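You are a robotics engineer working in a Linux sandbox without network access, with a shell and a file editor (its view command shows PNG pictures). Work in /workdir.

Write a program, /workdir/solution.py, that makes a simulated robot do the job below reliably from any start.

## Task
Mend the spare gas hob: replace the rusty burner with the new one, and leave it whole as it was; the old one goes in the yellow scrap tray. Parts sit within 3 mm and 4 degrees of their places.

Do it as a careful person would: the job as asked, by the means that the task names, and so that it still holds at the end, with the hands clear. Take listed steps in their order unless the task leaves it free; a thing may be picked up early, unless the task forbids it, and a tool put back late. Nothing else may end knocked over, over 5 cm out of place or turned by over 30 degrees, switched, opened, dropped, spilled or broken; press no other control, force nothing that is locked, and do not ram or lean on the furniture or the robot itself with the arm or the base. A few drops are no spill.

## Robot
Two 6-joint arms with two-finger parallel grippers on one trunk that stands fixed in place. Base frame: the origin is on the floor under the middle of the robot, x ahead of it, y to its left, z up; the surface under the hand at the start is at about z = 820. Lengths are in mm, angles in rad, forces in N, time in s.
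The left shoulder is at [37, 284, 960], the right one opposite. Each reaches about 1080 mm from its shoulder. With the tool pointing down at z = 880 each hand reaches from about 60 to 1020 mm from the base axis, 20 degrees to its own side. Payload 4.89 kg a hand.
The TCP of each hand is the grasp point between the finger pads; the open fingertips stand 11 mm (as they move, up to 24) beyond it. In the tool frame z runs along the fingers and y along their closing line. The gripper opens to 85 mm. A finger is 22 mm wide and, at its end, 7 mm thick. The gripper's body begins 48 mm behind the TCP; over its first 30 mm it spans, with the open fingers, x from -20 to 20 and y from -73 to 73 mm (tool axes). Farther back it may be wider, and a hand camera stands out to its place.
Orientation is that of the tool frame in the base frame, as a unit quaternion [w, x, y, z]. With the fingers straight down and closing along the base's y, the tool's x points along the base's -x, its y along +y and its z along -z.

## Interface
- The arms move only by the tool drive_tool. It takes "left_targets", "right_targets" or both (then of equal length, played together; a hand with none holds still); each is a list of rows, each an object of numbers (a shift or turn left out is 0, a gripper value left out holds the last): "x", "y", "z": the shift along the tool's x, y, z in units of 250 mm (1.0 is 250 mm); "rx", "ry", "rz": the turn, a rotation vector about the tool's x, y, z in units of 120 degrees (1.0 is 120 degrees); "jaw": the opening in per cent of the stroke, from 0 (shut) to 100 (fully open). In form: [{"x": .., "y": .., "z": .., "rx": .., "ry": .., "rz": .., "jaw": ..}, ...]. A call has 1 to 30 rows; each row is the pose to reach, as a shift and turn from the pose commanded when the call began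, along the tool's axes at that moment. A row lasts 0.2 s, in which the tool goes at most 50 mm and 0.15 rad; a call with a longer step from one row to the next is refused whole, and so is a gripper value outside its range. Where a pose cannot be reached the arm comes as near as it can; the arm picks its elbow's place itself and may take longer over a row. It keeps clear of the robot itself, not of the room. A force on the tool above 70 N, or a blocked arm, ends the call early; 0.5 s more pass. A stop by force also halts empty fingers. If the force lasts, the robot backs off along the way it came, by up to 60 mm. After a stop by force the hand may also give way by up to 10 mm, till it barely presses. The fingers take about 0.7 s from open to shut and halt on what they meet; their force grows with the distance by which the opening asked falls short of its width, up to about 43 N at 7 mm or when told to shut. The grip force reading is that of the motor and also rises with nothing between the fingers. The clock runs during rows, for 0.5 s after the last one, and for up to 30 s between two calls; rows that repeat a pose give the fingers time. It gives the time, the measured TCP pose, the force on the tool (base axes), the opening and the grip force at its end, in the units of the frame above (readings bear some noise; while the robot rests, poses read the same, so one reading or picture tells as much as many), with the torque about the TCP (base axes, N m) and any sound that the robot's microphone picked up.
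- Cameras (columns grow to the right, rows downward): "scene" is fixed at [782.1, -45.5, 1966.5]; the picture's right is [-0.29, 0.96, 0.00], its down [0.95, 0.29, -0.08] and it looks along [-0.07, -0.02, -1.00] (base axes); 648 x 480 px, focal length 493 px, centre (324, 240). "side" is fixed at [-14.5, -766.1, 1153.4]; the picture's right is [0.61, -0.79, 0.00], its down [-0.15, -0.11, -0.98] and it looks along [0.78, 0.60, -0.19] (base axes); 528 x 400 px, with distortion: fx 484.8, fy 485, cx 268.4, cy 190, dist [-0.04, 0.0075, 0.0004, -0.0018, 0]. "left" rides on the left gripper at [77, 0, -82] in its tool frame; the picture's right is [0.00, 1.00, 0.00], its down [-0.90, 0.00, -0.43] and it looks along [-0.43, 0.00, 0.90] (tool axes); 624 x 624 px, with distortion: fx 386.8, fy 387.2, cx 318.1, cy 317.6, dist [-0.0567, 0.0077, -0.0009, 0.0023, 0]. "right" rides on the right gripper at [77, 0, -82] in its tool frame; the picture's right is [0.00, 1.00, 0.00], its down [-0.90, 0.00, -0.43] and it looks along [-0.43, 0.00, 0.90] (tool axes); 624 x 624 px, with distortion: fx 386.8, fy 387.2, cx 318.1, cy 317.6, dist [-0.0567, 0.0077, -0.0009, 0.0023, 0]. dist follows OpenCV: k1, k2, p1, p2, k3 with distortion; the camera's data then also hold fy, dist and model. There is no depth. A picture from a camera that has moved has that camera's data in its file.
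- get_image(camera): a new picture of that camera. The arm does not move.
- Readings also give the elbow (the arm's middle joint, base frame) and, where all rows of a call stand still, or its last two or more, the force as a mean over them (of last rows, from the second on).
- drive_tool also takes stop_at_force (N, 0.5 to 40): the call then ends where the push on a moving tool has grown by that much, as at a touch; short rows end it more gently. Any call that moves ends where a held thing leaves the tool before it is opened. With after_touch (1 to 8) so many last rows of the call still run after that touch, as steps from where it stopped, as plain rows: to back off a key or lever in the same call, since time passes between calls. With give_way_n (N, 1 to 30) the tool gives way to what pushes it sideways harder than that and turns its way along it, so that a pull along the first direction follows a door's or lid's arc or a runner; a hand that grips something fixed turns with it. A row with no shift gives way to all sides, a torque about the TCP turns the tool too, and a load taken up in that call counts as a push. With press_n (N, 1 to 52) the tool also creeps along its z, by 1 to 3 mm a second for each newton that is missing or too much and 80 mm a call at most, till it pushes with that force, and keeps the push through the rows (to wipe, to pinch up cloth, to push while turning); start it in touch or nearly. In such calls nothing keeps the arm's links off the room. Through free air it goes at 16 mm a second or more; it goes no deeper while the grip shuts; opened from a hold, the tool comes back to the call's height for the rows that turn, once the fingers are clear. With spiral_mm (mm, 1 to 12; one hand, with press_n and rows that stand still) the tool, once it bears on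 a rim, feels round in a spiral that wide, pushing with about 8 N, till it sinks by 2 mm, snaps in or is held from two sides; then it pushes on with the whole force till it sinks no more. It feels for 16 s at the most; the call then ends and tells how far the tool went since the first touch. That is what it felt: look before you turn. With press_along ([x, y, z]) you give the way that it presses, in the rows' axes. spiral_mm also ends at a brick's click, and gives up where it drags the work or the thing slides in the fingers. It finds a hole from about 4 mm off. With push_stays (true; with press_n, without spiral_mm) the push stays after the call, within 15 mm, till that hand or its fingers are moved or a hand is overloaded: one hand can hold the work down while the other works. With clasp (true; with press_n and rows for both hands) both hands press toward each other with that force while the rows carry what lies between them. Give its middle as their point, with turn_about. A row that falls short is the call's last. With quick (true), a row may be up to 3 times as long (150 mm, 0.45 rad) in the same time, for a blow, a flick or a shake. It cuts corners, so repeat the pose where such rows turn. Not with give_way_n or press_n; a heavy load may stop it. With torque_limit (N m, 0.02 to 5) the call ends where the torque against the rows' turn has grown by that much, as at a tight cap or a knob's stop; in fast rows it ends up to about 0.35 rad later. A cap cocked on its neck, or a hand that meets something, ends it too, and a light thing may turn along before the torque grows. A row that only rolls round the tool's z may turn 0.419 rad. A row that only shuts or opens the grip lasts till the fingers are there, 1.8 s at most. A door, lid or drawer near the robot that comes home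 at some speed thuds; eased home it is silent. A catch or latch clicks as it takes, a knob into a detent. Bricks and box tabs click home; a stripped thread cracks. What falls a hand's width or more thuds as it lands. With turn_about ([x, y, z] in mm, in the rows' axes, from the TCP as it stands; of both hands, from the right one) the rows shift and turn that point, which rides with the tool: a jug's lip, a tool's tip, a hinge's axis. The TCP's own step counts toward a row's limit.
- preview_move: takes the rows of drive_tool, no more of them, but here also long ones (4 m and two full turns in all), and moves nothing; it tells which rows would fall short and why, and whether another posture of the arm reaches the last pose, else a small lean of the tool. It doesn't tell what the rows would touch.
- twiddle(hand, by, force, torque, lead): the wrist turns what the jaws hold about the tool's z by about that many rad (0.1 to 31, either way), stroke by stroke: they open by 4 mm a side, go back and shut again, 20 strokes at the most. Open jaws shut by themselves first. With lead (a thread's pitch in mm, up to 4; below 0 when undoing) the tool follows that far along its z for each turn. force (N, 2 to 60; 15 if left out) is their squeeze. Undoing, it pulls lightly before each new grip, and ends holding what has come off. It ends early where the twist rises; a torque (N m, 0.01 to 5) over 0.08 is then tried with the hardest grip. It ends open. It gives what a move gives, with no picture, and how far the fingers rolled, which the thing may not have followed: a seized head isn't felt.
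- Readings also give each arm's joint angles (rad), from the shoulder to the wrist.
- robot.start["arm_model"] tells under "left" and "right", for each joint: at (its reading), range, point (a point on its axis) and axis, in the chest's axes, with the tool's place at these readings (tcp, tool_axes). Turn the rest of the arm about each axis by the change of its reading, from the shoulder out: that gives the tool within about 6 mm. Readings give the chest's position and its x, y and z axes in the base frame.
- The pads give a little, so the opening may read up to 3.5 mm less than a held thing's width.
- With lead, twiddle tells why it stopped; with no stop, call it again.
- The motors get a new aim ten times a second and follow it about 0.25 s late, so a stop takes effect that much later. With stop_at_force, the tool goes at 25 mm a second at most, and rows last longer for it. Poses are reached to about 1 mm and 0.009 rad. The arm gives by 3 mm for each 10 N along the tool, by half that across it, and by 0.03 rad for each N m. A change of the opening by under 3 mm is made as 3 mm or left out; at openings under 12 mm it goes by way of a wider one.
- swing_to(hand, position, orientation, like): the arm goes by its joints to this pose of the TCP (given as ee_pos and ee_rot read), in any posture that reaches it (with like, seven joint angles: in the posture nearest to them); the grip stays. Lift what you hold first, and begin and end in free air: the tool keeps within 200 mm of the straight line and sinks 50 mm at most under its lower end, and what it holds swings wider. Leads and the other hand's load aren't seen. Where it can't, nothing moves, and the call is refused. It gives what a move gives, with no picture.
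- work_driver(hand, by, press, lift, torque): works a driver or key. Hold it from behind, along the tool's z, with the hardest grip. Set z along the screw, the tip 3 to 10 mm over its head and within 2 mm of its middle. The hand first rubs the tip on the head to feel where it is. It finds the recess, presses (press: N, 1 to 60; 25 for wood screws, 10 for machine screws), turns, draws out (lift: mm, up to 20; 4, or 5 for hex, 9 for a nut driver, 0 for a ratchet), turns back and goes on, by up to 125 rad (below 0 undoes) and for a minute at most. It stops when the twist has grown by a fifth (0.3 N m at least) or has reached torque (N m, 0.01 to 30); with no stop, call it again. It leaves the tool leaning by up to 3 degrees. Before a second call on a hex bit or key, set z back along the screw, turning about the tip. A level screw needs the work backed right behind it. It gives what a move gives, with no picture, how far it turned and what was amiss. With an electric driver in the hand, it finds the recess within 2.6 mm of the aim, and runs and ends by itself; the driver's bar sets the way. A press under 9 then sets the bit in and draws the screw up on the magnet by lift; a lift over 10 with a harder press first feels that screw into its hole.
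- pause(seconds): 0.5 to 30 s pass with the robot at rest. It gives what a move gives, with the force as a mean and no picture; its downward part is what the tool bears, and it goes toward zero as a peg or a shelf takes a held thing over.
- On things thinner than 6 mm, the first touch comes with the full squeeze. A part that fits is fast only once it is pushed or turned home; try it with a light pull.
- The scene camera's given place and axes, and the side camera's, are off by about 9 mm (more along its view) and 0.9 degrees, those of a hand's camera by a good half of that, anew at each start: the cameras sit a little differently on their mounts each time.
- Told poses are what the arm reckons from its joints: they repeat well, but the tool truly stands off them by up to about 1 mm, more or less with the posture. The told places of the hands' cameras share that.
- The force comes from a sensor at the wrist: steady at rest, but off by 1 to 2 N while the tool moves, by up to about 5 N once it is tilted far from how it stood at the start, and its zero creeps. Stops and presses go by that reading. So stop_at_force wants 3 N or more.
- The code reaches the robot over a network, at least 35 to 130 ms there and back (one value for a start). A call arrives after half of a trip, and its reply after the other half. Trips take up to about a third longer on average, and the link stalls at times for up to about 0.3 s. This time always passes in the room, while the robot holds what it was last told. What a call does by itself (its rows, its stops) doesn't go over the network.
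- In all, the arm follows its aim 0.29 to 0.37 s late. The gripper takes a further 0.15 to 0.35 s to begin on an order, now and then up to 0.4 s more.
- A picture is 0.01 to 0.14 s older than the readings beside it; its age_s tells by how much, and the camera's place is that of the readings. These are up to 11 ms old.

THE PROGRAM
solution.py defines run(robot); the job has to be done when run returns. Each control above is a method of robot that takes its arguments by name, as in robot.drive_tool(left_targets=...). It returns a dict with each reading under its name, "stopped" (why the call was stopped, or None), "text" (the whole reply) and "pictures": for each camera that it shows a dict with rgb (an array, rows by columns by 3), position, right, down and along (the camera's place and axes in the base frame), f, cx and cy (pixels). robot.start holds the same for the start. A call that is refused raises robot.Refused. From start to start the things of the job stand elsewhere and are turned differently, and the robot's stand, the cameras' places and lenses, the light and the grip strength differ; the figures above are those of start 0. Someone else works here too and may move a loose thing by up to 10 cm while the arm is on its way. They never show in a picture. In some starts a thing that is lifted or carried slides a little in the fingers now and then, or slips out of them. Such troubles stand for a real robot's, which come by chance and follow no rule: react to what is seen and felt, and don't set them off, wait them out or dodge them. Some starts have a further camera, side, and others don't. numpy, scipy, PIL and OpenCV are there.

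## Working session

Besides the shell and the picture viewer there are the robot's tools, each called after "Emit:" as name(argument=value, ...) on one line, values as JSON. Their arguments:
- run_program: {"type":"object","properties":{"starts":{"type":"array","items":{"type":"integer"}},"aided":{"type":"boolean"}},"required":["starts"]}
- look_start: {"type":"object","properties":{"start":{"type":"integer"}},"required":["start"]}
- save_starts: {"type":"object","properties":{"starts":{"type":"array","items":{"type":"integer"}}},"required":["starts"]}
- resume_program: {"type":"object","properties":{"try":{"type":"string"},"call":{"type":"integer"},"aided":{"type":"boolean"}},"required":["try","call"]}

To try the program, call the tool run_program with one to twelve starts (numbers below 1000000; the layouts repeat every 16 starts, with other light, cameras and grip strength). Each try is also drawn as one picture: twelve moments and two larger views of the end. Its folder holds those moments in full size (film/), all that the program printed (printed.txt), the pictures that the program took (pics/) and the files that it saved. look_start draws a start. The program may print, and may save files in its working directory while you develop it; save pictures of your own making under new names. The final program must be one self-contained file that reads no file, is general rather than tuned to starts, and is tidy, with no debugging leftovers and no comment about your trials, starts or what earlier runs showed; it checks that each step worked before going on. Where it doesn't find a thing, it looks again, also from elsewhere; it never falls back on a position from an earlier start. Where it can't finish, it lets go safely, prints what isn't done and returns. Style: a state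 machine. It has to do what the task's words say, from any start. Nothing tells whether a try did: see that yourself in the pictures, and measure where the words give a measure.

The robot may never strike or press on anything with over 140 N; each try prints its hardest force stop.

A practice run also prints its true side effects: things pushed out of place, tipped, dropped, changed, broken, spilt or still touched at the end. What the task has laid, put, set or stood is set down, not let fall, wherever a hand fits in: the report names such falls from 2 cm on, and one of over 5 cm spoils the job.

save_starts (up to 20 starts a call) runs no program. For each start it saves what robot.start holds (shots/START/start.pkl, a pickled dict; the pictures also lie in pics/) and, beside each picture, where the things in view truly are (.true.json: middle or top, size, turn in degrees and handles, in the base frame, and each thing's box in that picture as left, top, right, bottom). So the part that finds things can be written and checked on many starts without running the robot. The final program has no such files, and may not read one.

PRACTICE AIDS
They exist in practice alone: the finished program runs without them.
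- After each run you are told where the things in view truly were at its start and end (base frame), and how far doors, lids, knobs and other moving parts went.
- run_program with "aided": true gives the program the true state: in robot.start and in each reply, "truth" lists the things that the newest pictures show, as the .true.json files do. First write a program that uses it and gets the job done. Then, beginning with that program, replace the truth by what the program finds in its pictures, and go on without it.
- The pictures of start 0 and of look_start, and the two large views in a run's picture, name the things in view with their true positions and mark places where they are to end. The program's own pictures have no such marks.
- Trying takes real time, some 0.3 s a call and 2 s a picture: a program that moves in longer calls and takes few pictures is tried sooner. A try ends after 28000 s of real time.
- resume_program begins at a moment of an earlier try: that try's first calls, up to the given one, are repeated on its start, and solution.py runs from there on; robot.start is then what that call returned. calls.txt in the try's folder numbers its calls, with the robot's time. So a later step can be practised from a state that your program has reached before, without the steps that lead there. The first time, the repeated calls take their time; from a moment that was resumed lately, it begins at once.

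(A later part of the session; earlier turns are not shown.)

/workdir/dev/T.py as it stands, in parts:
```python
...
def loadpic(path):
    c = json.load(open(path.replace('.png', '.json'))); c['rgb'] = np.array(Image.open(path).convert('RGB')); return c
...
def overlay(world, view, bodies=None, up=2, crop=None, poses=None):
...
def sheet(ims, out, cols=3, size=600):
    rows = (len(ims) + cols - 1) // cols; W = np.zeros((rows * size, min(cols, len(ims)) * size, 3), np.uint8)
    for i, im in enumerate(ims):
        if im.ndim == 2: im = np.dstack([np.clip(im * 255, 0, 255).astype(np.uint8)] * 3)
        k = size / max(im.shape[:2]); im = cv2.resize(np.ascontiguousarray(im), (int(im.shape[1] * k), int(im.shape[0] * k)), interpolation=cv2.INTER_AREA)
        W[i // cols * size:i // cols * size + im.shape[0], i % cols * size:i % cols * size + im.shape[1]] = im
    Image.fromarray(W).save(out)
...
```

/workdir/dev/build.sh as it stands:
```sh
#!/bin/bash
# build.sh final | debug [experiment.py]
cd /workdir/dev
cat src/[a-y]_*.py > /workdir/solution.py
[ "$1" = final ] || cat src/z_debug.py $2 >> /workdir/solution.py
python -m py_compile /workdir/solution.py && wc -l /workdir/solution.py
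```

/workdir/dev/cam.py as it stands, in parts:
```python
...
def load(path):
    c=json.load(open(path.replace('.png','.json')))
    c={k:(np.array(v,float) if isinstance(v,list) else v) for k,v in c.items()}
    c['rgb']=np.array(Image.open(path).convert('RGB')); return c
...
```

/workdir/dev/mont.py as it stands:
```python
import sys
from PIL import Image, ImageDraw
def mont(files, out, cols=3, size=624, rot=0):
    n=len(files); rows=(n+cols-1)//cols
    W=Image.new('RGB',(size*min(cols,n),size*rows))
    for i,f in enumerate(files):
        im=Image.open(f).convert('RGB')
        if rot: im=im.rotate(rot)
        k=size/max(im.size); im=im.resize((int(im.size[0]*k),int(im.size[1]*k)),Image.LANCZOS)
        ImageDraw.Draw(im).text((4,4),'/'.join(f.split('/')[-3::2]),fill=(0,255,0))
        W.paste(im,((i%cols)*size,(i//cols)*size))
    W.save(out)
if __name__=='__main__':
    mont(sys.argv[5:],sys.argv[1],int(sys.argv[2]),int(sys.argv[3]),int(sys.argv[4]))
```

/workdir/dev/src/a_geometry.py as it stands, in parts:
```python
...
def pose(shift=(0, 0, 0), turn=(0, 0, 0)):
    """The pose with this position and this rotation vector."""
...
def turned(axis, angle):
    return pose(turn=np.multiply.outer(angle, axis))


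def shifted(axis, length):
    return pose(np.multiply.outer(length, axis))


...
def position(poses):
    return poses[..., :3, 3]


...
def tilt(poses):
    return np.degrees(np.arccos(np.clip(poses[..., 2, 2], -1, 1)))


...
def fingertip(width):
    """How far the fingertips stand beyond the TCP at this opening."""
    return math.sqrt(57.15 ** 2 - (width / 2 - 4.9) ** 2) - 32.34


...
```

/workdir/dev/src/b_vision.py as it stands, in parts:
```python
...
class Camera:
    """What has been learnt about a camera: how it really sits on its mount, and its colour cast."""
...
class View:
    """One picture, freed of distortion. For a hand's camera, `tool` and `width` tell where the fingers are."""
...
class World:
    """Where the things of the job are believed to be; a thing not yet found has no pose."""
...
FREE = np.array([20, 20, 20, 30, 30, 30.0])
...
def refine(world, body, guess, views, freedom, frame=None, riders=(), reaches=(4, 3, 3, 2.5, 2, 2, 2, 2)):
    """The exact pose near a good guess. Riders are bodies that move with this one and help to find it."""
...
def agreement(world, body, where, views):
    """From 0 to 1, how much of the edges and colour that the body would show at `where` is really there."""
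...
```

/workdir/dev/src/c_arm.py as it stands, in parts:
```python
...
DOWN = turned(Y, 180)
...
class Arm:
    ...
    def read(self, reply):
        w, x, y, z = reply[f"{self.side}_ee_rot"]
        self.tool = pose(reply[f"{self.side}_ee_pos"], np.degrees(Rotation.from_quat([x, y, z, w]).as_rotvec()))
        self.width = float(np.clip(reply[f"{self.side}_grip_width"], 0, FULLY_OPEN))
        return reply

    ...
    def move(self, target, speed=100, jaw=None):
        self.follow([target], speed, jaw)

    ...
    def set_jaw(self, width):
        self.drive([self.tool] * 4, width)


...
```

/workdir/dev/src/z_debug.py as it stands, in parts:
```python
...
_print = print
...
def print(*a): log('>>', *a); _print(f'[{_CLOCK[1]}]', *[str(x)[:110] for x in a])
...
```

```bash
cd /workdir/runs/012_start0; grep -v "     fit" log.txt | cut -c1-190
```

```text
[43|67s|8]     track gas hob [803.2 -51.5 858.1] tilt 0.1 hd -0.0 | err [ 2.2 -1.5  1.1] ttilt 0 tyaw 0.0 0.55
[43|67s|8]   located new burne [884.9 247.  849.3] tilt 0.0 hd 4.0 | err [-0.1 -1.   1.3] ttilt 0 tyaw 206.0
[43|67s|8] mount right [ 3.7 -0.1 -3.4] [0.11, -0.27, 0.23] [-0.009999999776482582, 0.019999999552965164]
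[43|67s|8] mount left [-4.6  2.8  6.4] [-0.24, -0.27, 0.06] [0.009999999776482582, 0.009999999776482582]
[43|67s|8]     gas hob [803.2 -51.5 858.1] tilt 0.1 hd -0.0 | err [ 2.2 -1.5  1.1] ttilt 0 tyaw 0.0
[43|67s|8]     scrap tra [ 695.3 -358.2  835.3] tilt 0.4 hd 0.2 | err [4.3 1.8 0.3] ttilt 0 tyaw 0.0
[43|67s|8]     leaflet [ 885.9 -422.1  951.8] tilt 0.1 hd -1.9 | err [ 3.9  1.9 -1.2] ttilt 0 tyaw -2.0
[43|67s|8]     wooden bl [676.4 255.6 832.2] tilt 0.1 hd 0.4 | err [ 0.4 -4.4  0.2] ttilt 0 tyaw 0.0
[43|67s|8] seat_turn -0.025718720854299906
[43|67s|8] TASK pan support -> ASIDE right cost 1.9 depth 17 open 64 goal [-138.  -508.4  -54.1] tilt 0 hd -0 [22. -0.  0. 23.] [-23.  -0.  -0.  68.]
[47|76s|8]     track gas hob [802.4 -50.5 857.3] tilt 0.1 hd 0.3 | err [ 1.4 -0.5  0.3] ttilt 0 tyaw 0.0 0.72
[47|76s|9]   hover pan suppo [802.3 -50.3 914.9] tilt 0.2 hd 0.3 | err [ 1.3 -0.3 -0.1] ttilt 0 tyaw 0.0
[49|80s|9]   feel False [-0.2 -0.1  0.5]
[53|86s|9]   grasped w 54.7 [-0.7  0.  -0.2]
[56|90s|10]   load pan suppo [802.7 -51.3 945.6] tilt 1.9 hd 0.3 | err [ 0.7 -0.3  0.6] ttilt 1 tyaw 0.0 slid [-0.  -0.7  0. ] [ 1.3 -0.2  0.1] w 54.7 0.34
[59|96s|11]   load pan suppo [ 753.3 -157.7  957.8] tilt 2.5 hd -0.5 | err [ 0.3 -0.7  6.8] ttilt 1 tyaw 0.0 slid [-0.4 -0.6 -0.5] [ 2.6 -0.9  0.9] w 54.7 0.29
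[62|100s|12]   load pan suppo [ 728.6 -270.4  935.1] tilt 2.5 hd -0.9 | err [ 0.6 -0.4  6.1] ttilt 1 tyaw 0.0 slid [-0.2 -0.6 -0.5] [ 2.5 -1.8  1.4] w 54.7 0.29
[65|104s|12]   load pan suppo [ 705.  -378.8  905.4] tilt 1.5 hd -0.7 | err [-0.  -0.8  6.4] ttilt 1 tyaw 0.0 slid [-0.2 -0.6 -0.8] [ 2.1 -2.4  1.4] w 54.7 0.33
[68|109s|12]   load pan suppo [ 681.3 -487.7  886.2] tilt 0.6 hd -0.5 | err [ 0.3 -0.7  6.2] ttilt 3 tyaw 1.0 slid [-0.2 -0.8 -0.8] [ 2.5 -2.5  1.4] w 54.7 0.32
[71|112s|13]   load pan suppo [ 664.8 -559.5  875.9] tilt 0.4 hd 0.0 | err [-0.2 -0.5  5.9] ttilt 3 tyaw 1.0 slid [-0.3 -0.6 -0.8] [ 2.2 -2.6  1.6] w 54.7 0.41
[71|112s|13]     track gas hob [802.4 -50.5 857.3] tilt 0.1 hd 0.3 | err [ 1.4 -0.5  0.3] ttilt 0 tyaw 0.0 0.00
[75|121s|13]   feel True [-0.8  0.3 18.5]
[84|134s|13]     track gas hob [802.4 -50.5 857.3] tilt 0.1 hd 0.3 0.00
[84|134s|13]   located pan suppo [ 664.9 -559.5  840.8] tilt 0.3 hd 1.5 | err [-0.1 -0.5  0.8] ttilt 0 tyaw 1.0
[84|134s|14] TASK flame cap -> ASIDE right cost 3.9 depth 3 open 71 goal [-102.  -100.2    8.2] tilt 0 hd 0 [17. -0. -0. -2.] [12.  0. -0.  4.]
[87|141s|14]     track gas hob [801.7 -50.9 857.5] tilt 0.1 hd 0.7 | err [ 0.7 -0.9  0.5] ttilt 0 tyaw 0.0 0.64
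[87|141s|14]   hover flame cap [801.7 -50.9 911.3] tilt 0.2 hd 0.7 | err [ 0.7 -0.9  0.3] ttilt 0 tyaw 0.0
[91|147s|14]   feel False [-0.   0.3  0.1]
[95|154s|14]   grasped w 54.1 [ 0.1 -0.   0.4]
[98|156s|15]   load flame cap [802.5 -50.9 925.7] tilt 0.4 hd 1.0 | err [ 0.5 -0.9  0.7] ttilt 0 tyaw 0.0 slid [-0.  -0.5  0.1] [-0.  -0.2  0. ] w 54.1 0.71
[99|160s|15] >> carry: stopped in row 12 (right hand): the held thing left the tool; the commanded pose is now the measured one
[107|172s|15]     track gas hob [801.3 -50.2 857.2] tilt 0.0 hd 0.2 | err [ 0.3 -0.2  0.2] ttilt 0 tyaw 0.0 0.63
[107|172s|16]   located flame cap [ 724.7 -136.7  903.4] tilt 0.0 hd -1.3 | err [ 0.7 -0.7  0.4] ttilt 0 tyaw -1.0
[113|181s|16]     track gas hob [801.8 -50.7 857.3] tilt 0.0 hd 0.3 | err [ 0.8 -0.7  0.3] ttilt 0 tyaw 0.0 0.82
[113|181s|16]   located drip bowl [801.8 -50.7 895.4] tilt 0.1 hd 0.5 | err [ 0.8 -0.7  0.4] ttilt 0 tyaw 0.0
[113|181s|17] TASK flame cap -> ASIDE right cost 0.4 depth 6 open 71 goal [-102.  -100.     8.2] tilt 0 hd -15 [12.  0.  0. 16.] [12.  0. -0.  4.]
[117|186s|17]     track gas hob [801.5 -50.6 857.6] tilt 0.1 hd 0.3 | err [ 0.5 -0.6  0.6] ttilt 0 tyaw 0.0 0.44
[117|186s|17]   hover flame cap [ 724.8 -137.2  903.8] tilt 0.0 hd -1.3 | err [ 0.8 -1.2  0.8] ttilt 0 tyaw -1.0
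[121|193s|17]   feel False [ 0.1 -0.1  0. ]
[122|195s|17]   grasped w 53.6 [0.1 0.  0.2]
[125|198s|17]   load flame cap [ 725.2 -138.   916.9] tilt 0.2 hd -1.4 | err [ 0.2 -1.   0.9] ttilt 0 tyaw -1.0 slid [-0.1 -0.6  0.2] [ 0.   0.3 -0. ] w 53.6 0.72
[128|201s|17]   load flame cap [ 700.6 -150.3  911.3] tilt 0.2 hd -14.6 | err [ 0.6 -0.3  0.3] ttilt 0 tyaw -14.0 slid [-0.1 -0.4  0.2] [ 0.   0.3 -0. ] w 53.6 0.72
[128|201s|18]     track gas hob [801.4 -50.  857.2] tilt 0.2 hd 0.3 | err [0.4 0.  0.2] ttilt 0 tyaw 0.0 0.26
[132|207s|18]   feel True [-0.   0.2 13.3]
[141|221s|18]     track gas hob [801.1 -50.4 857.1] tilt 0.0 hd 0.2 | err [ 0.1 -0.4  0.1] ttilt 0 tyaw 0.0 0.66
[141|221s|18]   located flame cap [ 700.2 -151.1  903.3] tilt 0.0 hd -24.2 | err [ 0.2 -1.1  0.3] ttilt 0 tyaw -14.0
[141|221s|20] TASK drip bowl -> ASIDE right cost 3.6 depth 4.2 open 25 goal [-102.    99.5   12.5] tilt 0 hd 0 [11.  0. -0.  4.] [20.  0.  0. -5.]
[145|228s|20]     track gas hob [801.1 -50.9 857. ] tilt 0.1 hd 0.2 | err [ 0.1 -0.9 -0. ] ttilt 0 tyaw 0.0 0.47
[145|228s|20]   hover drip bowl [801.3 -51.  895.3] tilt 0.1 hd 0.4 | err [ 0.3 -1.   0.3] ttilt 0 tyaw 0.0
[149|234s|20]   feel False [-0.5 -0.2  0.3]
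[153|240s|20]   grasped w 2.4 [ 1.6  0.  -0.3]
[154|243s|20] >> carry: stopped in row 7 (right hand): the held thing left the tool; the commanded pose is now the measured one
[162|255s|20]     track gas hob [801.8 -51.2 856.7] tilt 0.3 hd 0.4 | err [ 0.8 -1.2 -0.3] ttilt 0 tyaw 0.0 0.81
[162|255s|21]   located drip bowl [802.3 -52.6 895.3] tilt 0.1 hd -4.9 | err [ 1.3 -0.6  0.3] ttilt 0 tyaw 8.0
[168|264s|22]     track gas hob [801.1 -50.5 856.3] tilt 0.2 hd 0.2 | err [ 0.1 -0.5 -0.7] ttilt 0 tyaw 0.0 0.65
[168|264s|22]   located flame cap [ 700.7 -151.2  902.5] tilt 0.0 hd -23.5 | err [ 0.7 -1.2 -0.5] ttilt 0 tyaw -14.0
[168|264s|24] TASK drip bowl -> ASIDE right cost 3.5 depth 4.2 open 25 goal [-102.    99.5   12.5] tilt 0 hd 0 [11. -0. -0. -1.] [20.  0.  0. -5.]
[172|271s|24]     track gas hob [801.2 -51.1 856.6] tilt 0.3 hd 0.4 | err [ 0.2 -1.1 -0.4] ttilt 0 tyaw 0.0 0.47
[172|271s|24]   hover drip bowl [801.6 -52.8 895.4] tilt 0.1 hd -4.9 | err [ 0.6 -0.8  0.4] ttilt 0 tyaw 8.0
[176|278s|24]   feel False [-0.3 -0.4 -0.1]
[180|284s|24]   grasped w 4.0 [-1.  0.  0.]
[183|287s|24]   load drip bowl [802.2 -53.2 929.3] tilt 1.4 hd -5.2 | err [ 0.2 -1.2  0.3] ttilt 1 tyaw 7.0 slid [-0.7 -0.2  0. ] [ 0.9 -0.8  0.7] w 4.0 0.41
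[186|292s|25]   load drip bowl [699.   49.1 917.7] tilt 0.4 hd 0.4 | err [ 1.  -0.9  0.7] ttilt 1 tyaw 13.0 slid [-0.7 -0.3 -0.1] [ 1.2 -0.9  0.4] w 4.0 0.45
[186|292s|25]     track gas hob [801.7 -50.4 856.7] tilt 0.2 hd 0.2 | err [ 0.7 -0.4 -0.3] ttilt 0 tyaw 0.0 0.37
[190|299s|25]   feel True [-0.  -0.1 13. ]
[199|312s|25]     track gas hob [801.7 -50.6 857. ] tilt 0.1 hd 0.3 | err [ 0.7 -0.6 -0. ] ttilt 0 tyaw 0.0 0.57
[199|312s|26]   located drip bowl [698.8  48.9 907.2] tilt 0.1 hd 5.4 | err [ 0.8 -1.1  0.2] ttilt 0 tyaw 13.0
[205|322s|26]   located scrap tra [ 691.3 -360.9  834.1] tilt 0.3 hd 0.3 | err [ 0.3 -0.9 -0.9] ttilt 0 tyaw 0.0
[205|322s|26] TASK rusty burner -> TRAY right cost 0.7 depth 17 open 75 goal [-111.8 -309.8  -42.3] tilt 0 hd 0 [ 17.   0.   0. -32.] [-7.  0. -0. -8.]
[208|326s|26]     track gas hob [801.4 -50.8 857.1] tilt 0.1 hd 0.2 | err [ 0.4 -0.8  0.1] ttilt 0 tyaw 0.0 0.55
[208|326s|26]   hover rusty bur [801.1 -51.4 880.5] tilt 0.0 hd 0.2 | err [ 0.1 -0.4  0.5] ttilt 0 tyaw 0.0
[212|333s|26]   feel False [-0.4  0.2 -0.5]
[216|338s|26]   grasped w 57.9 [ 0.9 -0.   1.2]
[219|342s|27]   load rusty bur [801.2 -51.3 907.2] tilt 0.6 hd 0.1 | err [ 0.2 -1.3  0.2] ttilt 0 tyaw 0.0 slid [ 1.  -0.4  1.2] [ 0.1 -0.2 -0. ] w 57.9 0.50
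[222|347s|28]   load rusty bur [ 762.4 -160.3  932.8] tilt 0.5 hd -0.0 | err [ 0.4 -0.3 -0.2] ttilt 1 tyaw 0.0 slid [ 1.  -0.1  1.5] [ 0.1 -0.2  0.1] w 57.9 0.49
[225|351s|28]   load rusty bur [ 725.2 -265.2  901.9] tilt 0.3 hd 0.0 | err [ 0.2 -1.2 -0.1] ttilt 1 tyaw 0.0 slid [ 0.8 -0.5  1.6] [ 0.2 -0.4  0. ] w 57.9 0.48
[228|356s|29]   load rusty bur [ 691.  -360.9  862.1] tilt 0.2 hd -0.1 | err [ 1.  -0.9 -0.9] ttilt 1 tyaw 0.0 slid [0.9 0.  1.8] [ 0.2 -0.3  0.2] w 57.9 0.53
[228|356s|29]     track scrap tra [ 691.4 -360.7  834. ] tilt 0.3 hd 0.3 | err [ 0.4 -0.7 -1. ] ttilt 0 tyaw 0.0 0.69
[232|362s|29]   feel True [-0.   0.2 12.2]
[241|376s|29]     track gas hob [800.1 -50.6 857.3] tilt 0.1 hd 0.3 | err [-0.9 -0.6  0.3] ttilt 0 tyaw 0.0 0.58
[241|376s|29]   located rusty bur [ 690.8 -360.5  851.4] tilt 0.1 hd -5.7 | err [ 0.8 -0.5 -0.6] ttilt 0 tyaw 0.0
[249|389s|29]     track gas hob [801.7 -51.8 857.3] tilt 0.1 hd 0.2 | err [ 0.7 -1.8  0.3] ttilt 0 tyaw 0.0 0.57
[249|389s|29]   located new burne [884.7 247.  848.9] tilt 0.1 hd 12.0 | err [-0.3 -1.   0.9] ttilt 0 tyaw 206.0
[249|389s|30] TASK new burner -> SEAT left cost 0.8 depth 17 open 75 goal [  0.    0.  -14.4] tilt 0 hd 0 [-3.  0. -0. -0.] [-24.   0.   0.   9.]
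[253|396s|30]     track gas hob [801.7 -51.8 857.3] tilt 0.1 hd 0.2 | err [ 0.7 -1.8  0.3] ttilt 0 tyaw 0.0 0.00
[253|396s|30]   hover new burne [885.1 247.  849.2] tilt 0.1 hd 12.0 | err [ 0.1 -1.   1.2] ttilt 0 tyaw 206.0
[257|402s|30]   feel False [ 0.2 -0.1 -0.3]
[261|408s|30]   grasped w 57.6 [-0.1 -0.  -0.3]
[264|412s|31]   load new burne [885.2 246.6 858.9] tilt 0.4 hd 12.2 | err [ 0.2 -1.4  0.9] ttilt 0 tyaw 206.0 slid [-0.2 -0.1 -0.2] [ 0.  -0.2  0. ] w 57.6 0.61
[267|417s|33]   load new burne [853.1 134.8 921.3] tilt 0.4 hd 7.6 | err [ 0.1 -1.2  0.3] ttilt 0 tyaw 201.0 slid [-0.2  0.2 -0.1] [ 0.  -0.1  0.1] w 57.6 0.58
[270|421s|33]   load new burne [822.2  23.3 939.9] tilt 0.3 hd 3.0 | err [ 0.2 -0.7  0.9] ttilt 0 tyaw 197.0 slid [ 0.   0.2 -0.4] [ 0.  -0.5  0.1] w 57.6 0.59
[273|425s|33]   load new burne [801.8 -52.1 922.6] tilt 0.2 hd 0.2 | err [ 0.8 -1.1  0.6] ttilt 0 tyaw 194.0 slid [-0.4 -0.1 -0.3] [ 0.  -0.2  0.1] w 57.6 0.56
[273|425s|33]     track gas hob [801.  -51.6 857.4] tilt 0.4 hd 0.3 | err [ 0.  -1.6  0.4] ttilt 0 tyaw 0.0 0.49
[276|434s|33]   feel True [ 0.  -0.1 13.1]
[285|448s|34]     track gas hob [800.7 -50.9 857.7] tilt 0.1 hd 0.1 | err [-0.3 -0.9  0.7] ttilt 0 tyaw 0.0 0.70
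[285|448s|34]   located new burne [800.4 -51.3 880.9] tilt 0.1 hd 2.9 | err [-0.6 -1.3  0.9] ttilt 0 tyaw 194.0
[285|448s|36] TASK drip bowl -> SEAT left cost 3.8 depth 4.2 open 25 goal [-0.   0.   0.5] tilt 0 hd 0 [-13.  -0.  -0.   3.] [-18.   0.   0.   3.]
[288|454s|36]     track gas hob [801.3 -51.3 857.8] tilt 0.1 hd -0.2 | err [ 0.3 -1.3  0.8] ttilt 0 tyaw 0.0 0.29
[288|454s|36]   hover drip bowl [698.3  48.3 908.1] tilt 0.1 hd 5.4 | err [ 0.3 -1.7  1.1] ttilt 0 tyaw 13.0
[292|460s|36]   feel False [ 0.6  0.1 -0.3]
[296|466s|36]   grasped w 4.0 [ 0.2  0.  -0.2]
[299|469s|37]   load drip bowl [700.4  49.4 916.6] tilt 1.1 hd 6.4 | err [ 0.4 -0.6  0.6] ttilt 1 tyaw 14.0 slid [ 0.1 -0.3 -0.2] [-1.2 -0.1 -1. ] w 4.0 0.49
[302|474s|37]   load drip bowl [801.3 -50.9 932.2] tilt 0.4 hd 0.8 | err [ 0.3 -0.9  0.2] ttilt 0 tyaw 8.0 slid [ 0.1 -0.4 -0.2] [-1.4 -0.3 -1.4] w 4.0 0.49
[302|474s|37]     track gas hob [801.2 -51.3 858.1] tilt 0.1 hd -0.0 | err [ 0.2 -1.3  1.1] ttilt 0 tyaw 0.0 0.51
[306|484s|37]   feel True [-0.6 -0.  12.3]
[314|496s|37]     track gas hob [800.7 -51.1 857.6] tilt 0.1 hd 0.0 | err [-0.3 -1.1  0.6] ttilt 0 tyaw 0.0 0.85
[314|496s|38]   located drip bowl [799.2 -50.6 896.2] tilt 0.1 hd -8.3 | err [ 0.2 -0.6  1.2] ttilt 0 tyaw 7.0
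[314|496s|39] TASK flame cap -> SEAT right cost 3.9 depth 3 open 71 goal [ 0.  -0.  16.8] tilt 0 hd -15 [12.  0. -0. -5.] [17.  0. -0. -2.]
[319|507s|39]     track gas hob [800.4 -50.7 857.6] tilt 0.1 hd 0.0 | err [-0.6 -0.7  0.6] ttilt 0 tyaw 0.0 0.47
[319|507s|39]   hover flame cap [ 700.7 -151.3  903. ] tilt 0.1 hd -23.5 | err [ 0.7 -1.3 -0. ] ttilt 0 tyaw -14.0
[323|514s|39]   feel False [-0.4 -0.1  0.3]
[327|520s|39]   grasped w 54.1 [-0.8 -0.  -0. ]
[330|522s|39]   load flame cap [ 700.3 -151.9  912.4] tilt 0.0 hd -23.4 | err [ 0.3 -0.9  0.4] ttilt 0 tyaw -14.0 slid [-0.4 -0.4  0. ] [ 0.  -0.1  0. ] w 54.1 0.70
[333|527s|40]   load flame cap [800.8 -51.4 926.5] tilt 0.9 hd -15.2 | err [ 0.8 -0.4  0.5] ttilt 1 tyaw -6.0 slid [ 0.1 -0.6 -0.2] [ 0.  -0.5  0.1] w 54.1 0.66
[333|527s|40]     track gas hob [800.4 -50.7 857.6] tilt 0.1 hd 0.0 | err [-0.6 -0.7  0.6] ttilt 0 tyaw 0.0 0.40
[337|535s|40]   feel True [ 0.5  0.2 11.8]
[346|548s|40]     track gas hob [801.7 -51.  856.6] tilt 0.1 hd 0.3 | err [ 0.7 -1.  -0.4] ttilt 0 tyaw 0.0 0.86
[346|548s|40]   located flame cap [801.2 -50.6 910.8] tilt 0.0 hd -14.6 | err [ 1.2 -0.6 -0.2] ttilt 0 tyaw -6.0
[346|548s|40] TASK pan support -> SEAT right cost 0.9 depth 17 open 72 goal [-0.  -0.  20.5] tilt 0 hd 0 [-32.   0.  -0. -11.] [ 15.   0.  -0. -59.]
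[349|554s|40]     track gas hob [801.7 -51.  856.6] tilt 0.1 hd 0.3 | err [ 0.7 -1.  -0.4] ttilt 0 tyaw 0.0 0.00
[349|554s|40]   hover pan suppo [ 664.5 -559.   840.6] tilt 0.4 hd 1.4 | err [-0.5 -0.   0.6] ttilt 0 tyaw 1.0
[353|560s|40]   feel False [ 0.  -0.5 -0. ]
[357|566s|40]   grasped w 54.7 [-0.1  0.  -0.1]
[360|571s|42]   load pan suppo [ 664.6 -559.   880.5] tilt 0.5 hd 1.3 | err [-0.4 -1.  -0.5] ttilt 0 tyaw 1.0 slid [0.1 0.9 0.4] [-0.1 -0.2  0. ] w 54.7 0.50
[363|576s|43]   load pan suppo [ 675.1 -440.3  917.1] tilt 0.4 hd 1.4 | err [ 0.1 -0.3 -0.9] ttilt 1 tyaw 1.0 slid [-0.   1.   0.1] [ 0.  -0.3 -0.1] w 54.7 0.52
[366|582s|44]   load pan suppo [ 686.5 -321.2  922.5] tilt 0.4 hd 1.4 | err [ 0.5 -0.2 -0.5] ttilt 1 tyaw 1.0 slid [-0.1  1.4  0.2] [ 0.1 -0.3 -0.1] w 54.7 0.50
[369|586s|45]   load pan suppo [ 700.1 -202.8  943.7] tilt 0.7 hd 0.9 | err [ 0.1  0.2 -0.3] ttilt 1 tyaw 1.0 slid [0.  1.3 0.2] [-0.  -0.3 -0.2] w 54.7 0.53
[372|591s|46]   load pan suppo [ 764.2 -107.5  954.9] tilt 0.1 hd 0.4 | err [ 0.2 -0.5 -1.1] ttilt 1 tyaw 0.0 slid [-0.   1.4  0.3] [ 0.1 -0.4 -0.2] w 54.7 0.40
[375|595s|46]   load pan suppo [802.1 -50.8 943.4] tilt 0.1 hd 0.4 | err [ 0.1 -0.8 -0.6] ttilt 1 tyaw 0.0 slid [-0.1  1.3  0.3] [ 0.2 -0.3 -0.1] w 54.7 0.43
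[375|595s|46]     track gas hob [801.5 -50.6 857. ] tilt 0.1 hd 0.3 | err [ 0.5 -0.6 -0. ] ttilt 0 tyaw 0.0 0.59
[379|604s|46]   feel True [ 0.1 -0.3 12.6]
[388|616s|47]     track gas hob [801.6 -50.9 856.8] tilt 0.1 hd 0.3 | err [ 0.6 -0.9 -0.2] ttilt 0 tyaw 0.0 0.84
[388|616s|47]   located pan suppo [801.7 -51.3 915. ] tilt 0.1 hd 0.5 | err [ 0.7 -0.3  0. ] ttilt 0 tyaw 0.0
[398|629s|48]     track gas hob [801.6 -50.9 856.8] tilt 0.1 hd 0.3 | err [ 0.6 -0.9 -0.2] ttilt 0 tyaw 0.0 0.84
[398|629s|48]   located pan suppo [801.6 -51.4 915.1] tilt 0.2 hd 0.5 | err [ 0.6 -0.4  0.1] ttilt 0 tyaw 0.0
[398|629s|48]     track gas hob [801.7 -50.8 856.8] tilt 0.1 hd 0.3 | err [ 0.7 -0.8 -0.2] ttilt 0 tyaw 0.0 0.85
[398|629s|49]   located drip bowl [800.2 -50.4 895.3] tilt 0.1 hd -12.0 | err [ 1.2 -0.4  0.3] ttilt 0 tyaw 7.0
[398|629s|49]     track gas hob [801.7 -50.8 856.8] tilt 0.1 hd 0.3 | err [ 0.7 -0.8 -0.2] ttilt 0 tyaw 0.0 0.85
[398|629s|49]   located flame cap [801.2 -50.4 911. ] tilt 0.0 hd -17.0 | err [ 1.2 -0.4  0. ] ttilt 0 tyaw -6.0
[404|640s|49]   located scrap tra [ 691.6 -361.   834.4] tilt 0.2 hd 0.3 | err [ 0.6 -1.  -0.6] ttilt 0 tyaw 0.0
[404|640s|49]     track gas hob [801.7 -50.8 856.8] tilt 0.1 hd 0.3 | err [ 0.7 -0.8 -0.2] ttilt 0 tyaw 0.0 0.46
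[404|640s|50]   located rusty bur [ 690.7 -360.8  851.9] tilt 0.1 hd -11.1 | err [ 0.7 -0.8 -0.1] ttilt 0 tyaw 0.0
[406|644s|50] >> The hob is whole again with the new burner, and the rusty one is in the scrap tray.
```

```bash
cd /workdir/dev; sed -n 143,156p /workdir/runs/012_start0/calls.txt; cat > /workdir/solution.py <<'EOF'
def run(robot):
    def show(o): print([ (k[6:],o[k]) for k in o if k.startswith('right') and k[6:] in ('ee_pos','ee_rot','force','moment','grip_width','gripper_force')])
    show(robot.start)
    o = robot.pause(seconds=0.5); show(o)
    o = robot.get_image(camera="right"); print([t for t in o['truth'] if 'bowl' in t['name']])
    o = robot.pause(seconds=2); show(o)
EOF
```

```text
143 226.7 s drive_tool
144 227.7 s pause
145 227.8 s get_image
146 229.5 s drive_tool
147 230.8 s drive_tool
148 232.2 s drive_tool
149 234.3 s drive_tool
150 235.6 s drive_tool
151 236.9 s drive_tool
152 238.3 s drive_tool
153 240.4 s drive_tool
154 242.7 s drive_tool
155 244.8 s pause
156 246.5 s drive_tool
```

Emit:
resume_program(try="012_start0", call=153, aided=true)

```text
start 0: the program ran to its end; ended at 244 s after 3 calls; force stops 0; side effects: burner bowl is still touched; picture: runs/013_start0/film.png
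truly, at the start (base frame, mm): new burner middle [885.0, 248.0, 848.0], turned 116.0 degrees; drip bowl middle [801.0, -50.0, 895.0], turned -90.0 degrees; flame cap middle [801.0, -50.0, 911.0], turned -90.0 degrees; pan support middle [801.0, -50.0, 915.0], turned -90.0 degrees; rusty burner middle [801.0, -50.0, 880.0], turned -90.0 degrees; yellow scrap tray top [691.0, -360.0, 824.0], turned -90.0 degrees; wooden block middle [676.0, 260.0, 832.0], turned -90.0 degrees; scrap tray middle [691.0, -360.0, 835.0], turned -90.0 degrees; spare hob knob middle [652.0, -120.0, 860.0], turned to 0.0 degrees (shut 0.0, open 90.0); gas hob leaflet middle [882.0, -424.0, 953.0], turned -92.0 degrees
truly, at the end (base frame, mm): new burner middle [885.0, 248.0, 848.0], turned 116.0 degrees; drip bowl middle [800.0, -51.0, 896.0], turned -88.0 degrees; flame cap middle [700.0, -150.0, 903.0], turned -104.0 degrees; pan support middle [665.0, -559.0, 840.0], turned -89.0 degrees; rusty burner middle [801.0, -50.0, 880.0], turned -90.0 degrees; yellow scrap tray top [691.0, -360.0, 824.0], turned -90.0 degrees; spare gas hob middle [801.0, -50.0, 857.0], turned -90.0 degrees; spare hob knob middle [652.0, -120.0, 860.0], turned to 0.0 degrees (shut 0.0, open 90.0); scrap tray middle [691.0, -360.0, 835.0], turned -90.0 degrees; gas hob leaflet middle [882.0, -424.0, 953.0], turned -92.0 degrees; top left dish cupboard drawer middle [721.0, 35.0, 647.0], slid to 0.0 (shut 0.0, open 308.0); top right dish cupboard drawer middle [721.0, -335.0, 647.0], slid to 0.0 (shut 0.0, open 308.0); wooden block middle [676.0, 260.0, 832.0], turned -90.0 degrees
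truly, parts that move: spare hob knob turns from 0 (shut) to 90 (open) degrees: 0 at the start, 0 to 0 on the way, 0 at the end; top left dish cupboard drawer slides from 0 (shut) to 308 (open) mm: 0 at the start, 0 to 0 on the way, 0 at the end; top right dish cupboard drawer slides from 0 (shut) to 308 (open) mm: 0 at the start, 0 to 0 on the way, 0 at the end
[('ee_pos', [824.9, -131.0, 923.0]), ('ee_rot', [0.004, -0.125, 0.992, 0.003]), ('force', [4.2, 3.4, -0.3]), ('moment', [-0.02, 0.01, -0.49]), ('grip_width', 2.4), ('gripper_force', 37.2)]
[('ee_pos', [824.9, -131.1, 923.0]), ('ee_rot', [0.004, -0.125, 0.992, 0.003]), ('force', [4.0, 3.3, 0.0]), ('moment', [0.0, -0.01, -0.49]), ('grip_width', 2.4), ('gripper_force', 36.7)]
[{'name': 'drip bowl', 'centre': [800.0, -51.0, 896.0], 'size': [172.0, 172.0, 25.0], 'yaw': -88.0, 'tilt': 0, 'foot_top_z': [883.0, 908.0]}]
[('ee_pos', [824.9, -131.1, 923.1]), ('ee_rot', [0.004, -0.125, 0.992, 0.003]), ('force', [3.9, 3.2, -0.5]), ('moment', [0.0, -0.05, -0.49]), ('grip_width', 1.9), ('gripper_force', 37.2)]
```

```bash
cd /workdir/dev; ls /workdir/runs/013_start0/pics | tail -3; python mont.py /tmp/m.png 1 900 180 /workdir/runs/013_start0/pics/$(ls /workdir/runs/013_start0/pics | grep right.png | tail -1)
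```

```text
186_right.json
186_right.png
```

View /tmp/m.png

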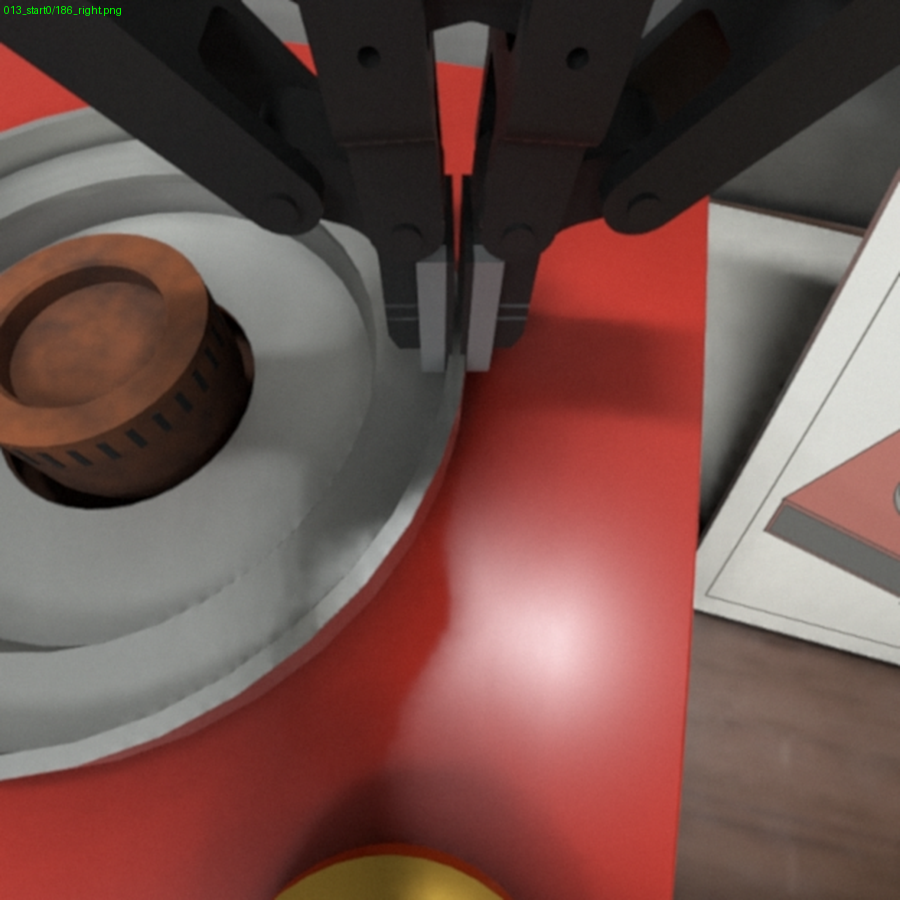

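```bash
cd /workdir/dev; cat > e1.py <<'EOF'
def EXPERIMENT(job):
    r = job.robot; arm = job.right; w = job.world
    def T():
        o = r.get_image(camera='right'); t = [t for t in o['truth'] if t['name'] == 'drip bowl'][0]; return t
    for ang in np.arange(-30, 46, 3.75):
        t = T(); c = np.array(t['centre'], float); c[2] = 895.1
        g = pose(c) @ turned(Z, ang - 90) @ pose((84, 0, 7.5), 90 * Z) @ DOWN @ shifted(Z, 4.2 - fingertip(4))
        arm.move(g @ shifted(Z, -14), 60, 25); arm.move(g, 30)
        arm.set_jaw(0); o = arm.read(r.pause(seconds=1)); t2 = T()
        _print(ang, 'yaw', t['yaw'] + 90, t2['yaw'] + 90, 'w', arm.width, 'M', o['right_moment'][2], 'F', o['right_force'], position(inv(g) @ arm.tool).round(1))
        arm.set_jaw(25); arm.move(g @ shifted(Z, -14), 60)
EOF
./build.sh debug e1.py
```

```text
1612 /workdir/solution.py
```

Emit:
resume_program(try="012_start0", call=148, aided=true)

```text
start 0: the program ran to its end; ended at 456 s after 168 calls; force stops 0; side effects: none; picture: runs/014_start0/film.png
truly, at the start (base frame, mm): new burner middle [885.0, 248.0, 848.0], turned 116.0 degrees; drip bowl middle [801.0, -50.0, 895.0], turned -90.0 degrees; flame cap middle [801.0, -50.0, 911.0], turned -90.0 degrees; pan support middle [801.0, -50.0, 915.0], turned -90.0 degrees; rusty burner middle [801.0, -50.0, 880.0], turned -90.0 degrees; yellow scrap tray top [691.0, -360.0, 824.0], turned -90.0 degrees; wooden block middle [676.0, 260.0, 832.0], turned -90.0 degrees; scrap tray middle [691.0, -360.0, 835.0], turned -90.0 degrees; spare hob knob middle [652.0, -120.0, 860.0], turned to 0.0 degrees (shut 0.0, open 90.0); gas hob leaflet middle [882.0, -424.0, 953.0], turned -92.0 degrees
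truly, at the end (base frame, mm): new burner middle [885.0, 248.0, 848.0], turned 116.0 degrees; drip bowl middle [802.0, -47.0, 895.0], turned -78.0 degrees; flame cap middle [700.0, -150.0, 903.0], turned -104.0 degrees; pan support middle [665.0, -559.0, 840.0], turned -89.0 degrees; rusty burner middle [801.0, -50.0, 880.0], turned -90.0 degrees; yellow scrap tray top [691.0, -360.0, 824.0], turned -90.0 degrees; spare gas hob middle [801.0, -50.0, 857.0], turned -90.0 degrees; spare hob knob middle [652.0, -120.0, 860.0], turned to 0.0 degrees (shut 0.0, open 90.0); gas hob leaflet middle [882.0, -424.0, 953.0], turned -92.0 degrees; scrap tray middle [691.0, -360.0, 835.0], turned -90.0 degrees; top left dish cupboard drawer middle [721.0, 35.0, 647.0], slid to 0.0 (shut 0.0, open 308.0); top right dish cupboard drawer middle [721.0, -335.0, 647.0], slid to 0.0 (shut 0.0, open 308.0); wooden block middle [676.0, 260.0, 832.0], turned -90.0 degrees
truly, parts that move: spare hob knob turns from 0 (shut) to 90 (open) degrees: 0 at the start, 0 to 0 on the way, 0 at the end; top left dish cupboard drawer slides from 0 (shut) to 308 (open) mm: 0 at the start, 0 to 0 on the way, 0 at the end; top right dish cupboard drawer slides from 0 (shut) to 308 (open) mm: 0 at the start, 0 to 0 on the way, 0 at the end
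-30.0 yaw 0.0 2.0 w 1.9 M -0.33 F [4.2, -0.7, -0.1] [-1.6 -0.2 -0.2]
-26.25 yaw 2.0 4.0 w 2.9 M -0.63 F [7.7, 0.1, -0.3] [-2.4  0.3 -0.4]
-22.5 yaw 5.0 6.0 w 3.2 M -0.37 F [3.7, -0.3, -0.1] [-1.7  0.1  0.5]
-18.75 yaw 6.0 7.0 w 4.0 M -0.29 F [3.0, -0.6, 0.5] [-1.1 -0.1 -0.8]
-15.0 yaw 7.0 7.0 w 4.0 M -0.15 F [2.0, -0.6, 0.8] [ 0.3 -0.2  0.3]
-11.25 yaw 7.0 5.0 w 3.2 M 0.03 F [-0.3, -0.2, 0.2] [-0.1 -0.4 -0.3]
-7.5 yaw 5.0 4.0 w 1.9 M 0.18 F [-1.9, -0.1, -0.2] [ 0.4  0.2 -0.6]
-3.75 yaw 4.0 7.0 w 1.9 M -0.11 F [1.8, -0.6, 0.4] [-0.6 -0.4 -0.3]
0.0 yaw 7.0 9.0 w 1.9 M -0.63 F [6.8, 1.6, 0.0] [-2.  -0.3 -0.3]
3.75 yaw 9.0 11.0 w 2.9 M -0.43 F [5.2, 0.9, 0.0] [-1.5  0.2  0.1]
7.5 yaw 11.0 12.0 w 3.5 M -0.37 F [2.9, 1.0, 0.3] [-0.9 -0.1  0.1]
11.25 yaw 12.0 12.0 w 4.0 M -0.12 F [1.7, -0.5, 0.3] [-0.5 -0.2  0.4]
15.0 yaw 12.0 10.0 w 3.5 M -0.01 F [0.4, 0.1, 0.3] [ 0.2 -0.3 -0.5]
18.75 yaw 10.0 8.0 w 1.9 M 0.32 F [-2.0, -1.1, -0.2] [ 0.1 -0.1  0.1]
22.5 yaw 8.0 11.0 w 1.6 M 0.01 F [0.2, 0.2, -0.2] [ 0.3  0.1 -0.9]
26.25 yaw 11.0 13.0 w 1.9 M -0.7 F [4.5, 3.9, -0.1] [-1.5  0.3 -0.3]
30.0 yaw 13.0 14.0 w 3.2 M -0.55 F [4.0, 2.7, 0.1] [-1.4  0.3 -0.3]
33.75 yaw 14.0 14.0 w 3.5 M -0.26 F [2.8, 0.7, -0.1] [-0.1 -0.1  0.2]
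37.5 yaw 14.0 14.0 w 4.0 M 0.0 F [0.2, 0.2, 0.5] [ 0.3 -0.5  0.3]
41.25 yaw 14.0 11.0 w 3.2 M 0.02 F [-0.1, -0.2, 0.2] [ 0.3 -0.1  0.1]
45.0 yaw 11.0 12.0 w 1.9 M 0.04 F [-0.3, 0.1, -0.1] [-0.3  0.1  0. ]
moves 0 cpu 1
```

```bash
cd /workdir/runs; for d in 00[6-9]_*; do echo $d $(grep -o "gf [0-9.]*" $d/printed.txt | cut -c4- | sort -n | tail -1) $(grep -c -i "left the\|slip" $d/printed.txt); done
```

```text
006_start0 42.6 0
006_start3 29.5 0
006_start4 29.1 0
006_start6 22.0 2
006_start7 31.6 0
006_start8 24.0 0
007_start16 0
007_start17 1
007_start18 0
007_start19 1
007_start20 0
007_start21 0
007_start22 0
007_start23 0
007_start24 1
007_start25 0
008_start19 0
008_start24 0
009_start17 0
009_start19 0
009_start20 0
009_start24 0
```

```bash
cd /workdir/dev; ls /workdir/runs/012_start0/pics | head -12; cat >> T.py <<'EOF'
class Try:
    """a debug try: views by call number, with the beliefs of that moment"""
    def __init__(s, name):
        s.dir = glob.glob(f'/workdir/runs/{name}*')[0]; s.dump = pickle.load(open(s.dir + '/dump.pkl', 'rb'))
        files = sorted(glob.glob(s.dir + '/pics/*.png'), key=lambda f: int(os.path.basename(f).split('_')[0]))
        files = [f for f in files if not os.path.basename(f).startswith('000_')][-len(s.dump):]
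        s.by = {d['call']: (d, f) for d, f in zip(s.dump, files)}; s.cams = {}
        assert all(d['cam'] in os.path.basename(f) for d, f in s.by.values())
    def view(s, call):
        d, f = s.by[call]; later = [e for e in s.dump if e['cam'] == d['cam']][-1]
        cam = s.cams.setdefault(d['cam'], Camera(d['cam'], later['mount'], later['cast']))
        v = View(cam, loadpic(f), d['tool'], d['width']); v.call = call; return v
    def world(s, call):
        w = World()
        for b in w.bodies: b.pose = s.by[call][0]['poses'][b.name]
        return w
    def truth(s, call): return s.by[call][0]['truth']
EOF
cat > t5.py <<'EOF'
from T import *
t=Try('012'); ims=[]
for c,nxt in ((56,59),(59,62),(71,80),(360,363)):
    v=t.view(c); w=t.world(nxt if nxt in t.by else c)
    print(c,t.truth(c).get('pan support'))
    tr=t.truth(c)['pan support']
    P=pose(np.array(tr['centre'],float),(0,0,tr['yaw']+90))
    w.support.pose=P
    f=refine(w,w.support,P,[v],FREE/10); print(position(f),tilt(f),agreement(w,w.support,f,[v]))
    ims.append(overlay(w,v,[w.support],poses=[f]))
sheet(ims,'/tmp/m.png',2,800)
EOF
python t5.py
```

```text
000_left.json
000_left.png
000_right.json
000_right.png
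000_scene.json
000_scene.png
000_side.json
000_side.png
005_scene.json
005_scene.png
009_right.json
009_right.png
56 {'name': 'pan support', 'centre': [802.0, -51.0, 945.0], 'size': [192.0, 192.0, 41.0], 'yaw': -90.0, 'tilt': 1, 'foot_top_z': [923.0, 968.0], 'call': 56}
[802.63 -51.16 946.18] 2.0229830488784946 0.2789246970026558
59 {'name': 'pan support', 'centre': [753.0, -157.0, 951.0], 'size': [192.0, 192.0, 41.0], 'yaw': -90.0, 'tilt': 1, 'foot_top_z': [929.0, 973.0], 'call': 59}
[ 753.63 -157.55  950.97] 1.3195282364575405 0.3297233718695447
71 {'name': 'pan support', 'centre': [665.0, -559.0, 870.0], 'size': [192.0, 192.0, 41.0], 'yaw': -89.0, 'tilt': 3, 'foot_top_z': [844.0, 895.0], 'call': 71}
[ 665.45 -559.36  868.57] 2.162792871689034 0.4960154386956189
360 {'name': 'pan support', 'centre': [665.0, -558.0, 881.0], 'size': [192.0, 192.0, 41.0], 'yaw': -89.0, 'tilt': 0, 'foot_top_z': [860.0, 903.0], 'call': 360}
[ 664.85 -558.53  880.74] 0.8270327647800875 0.47191756445316135
```

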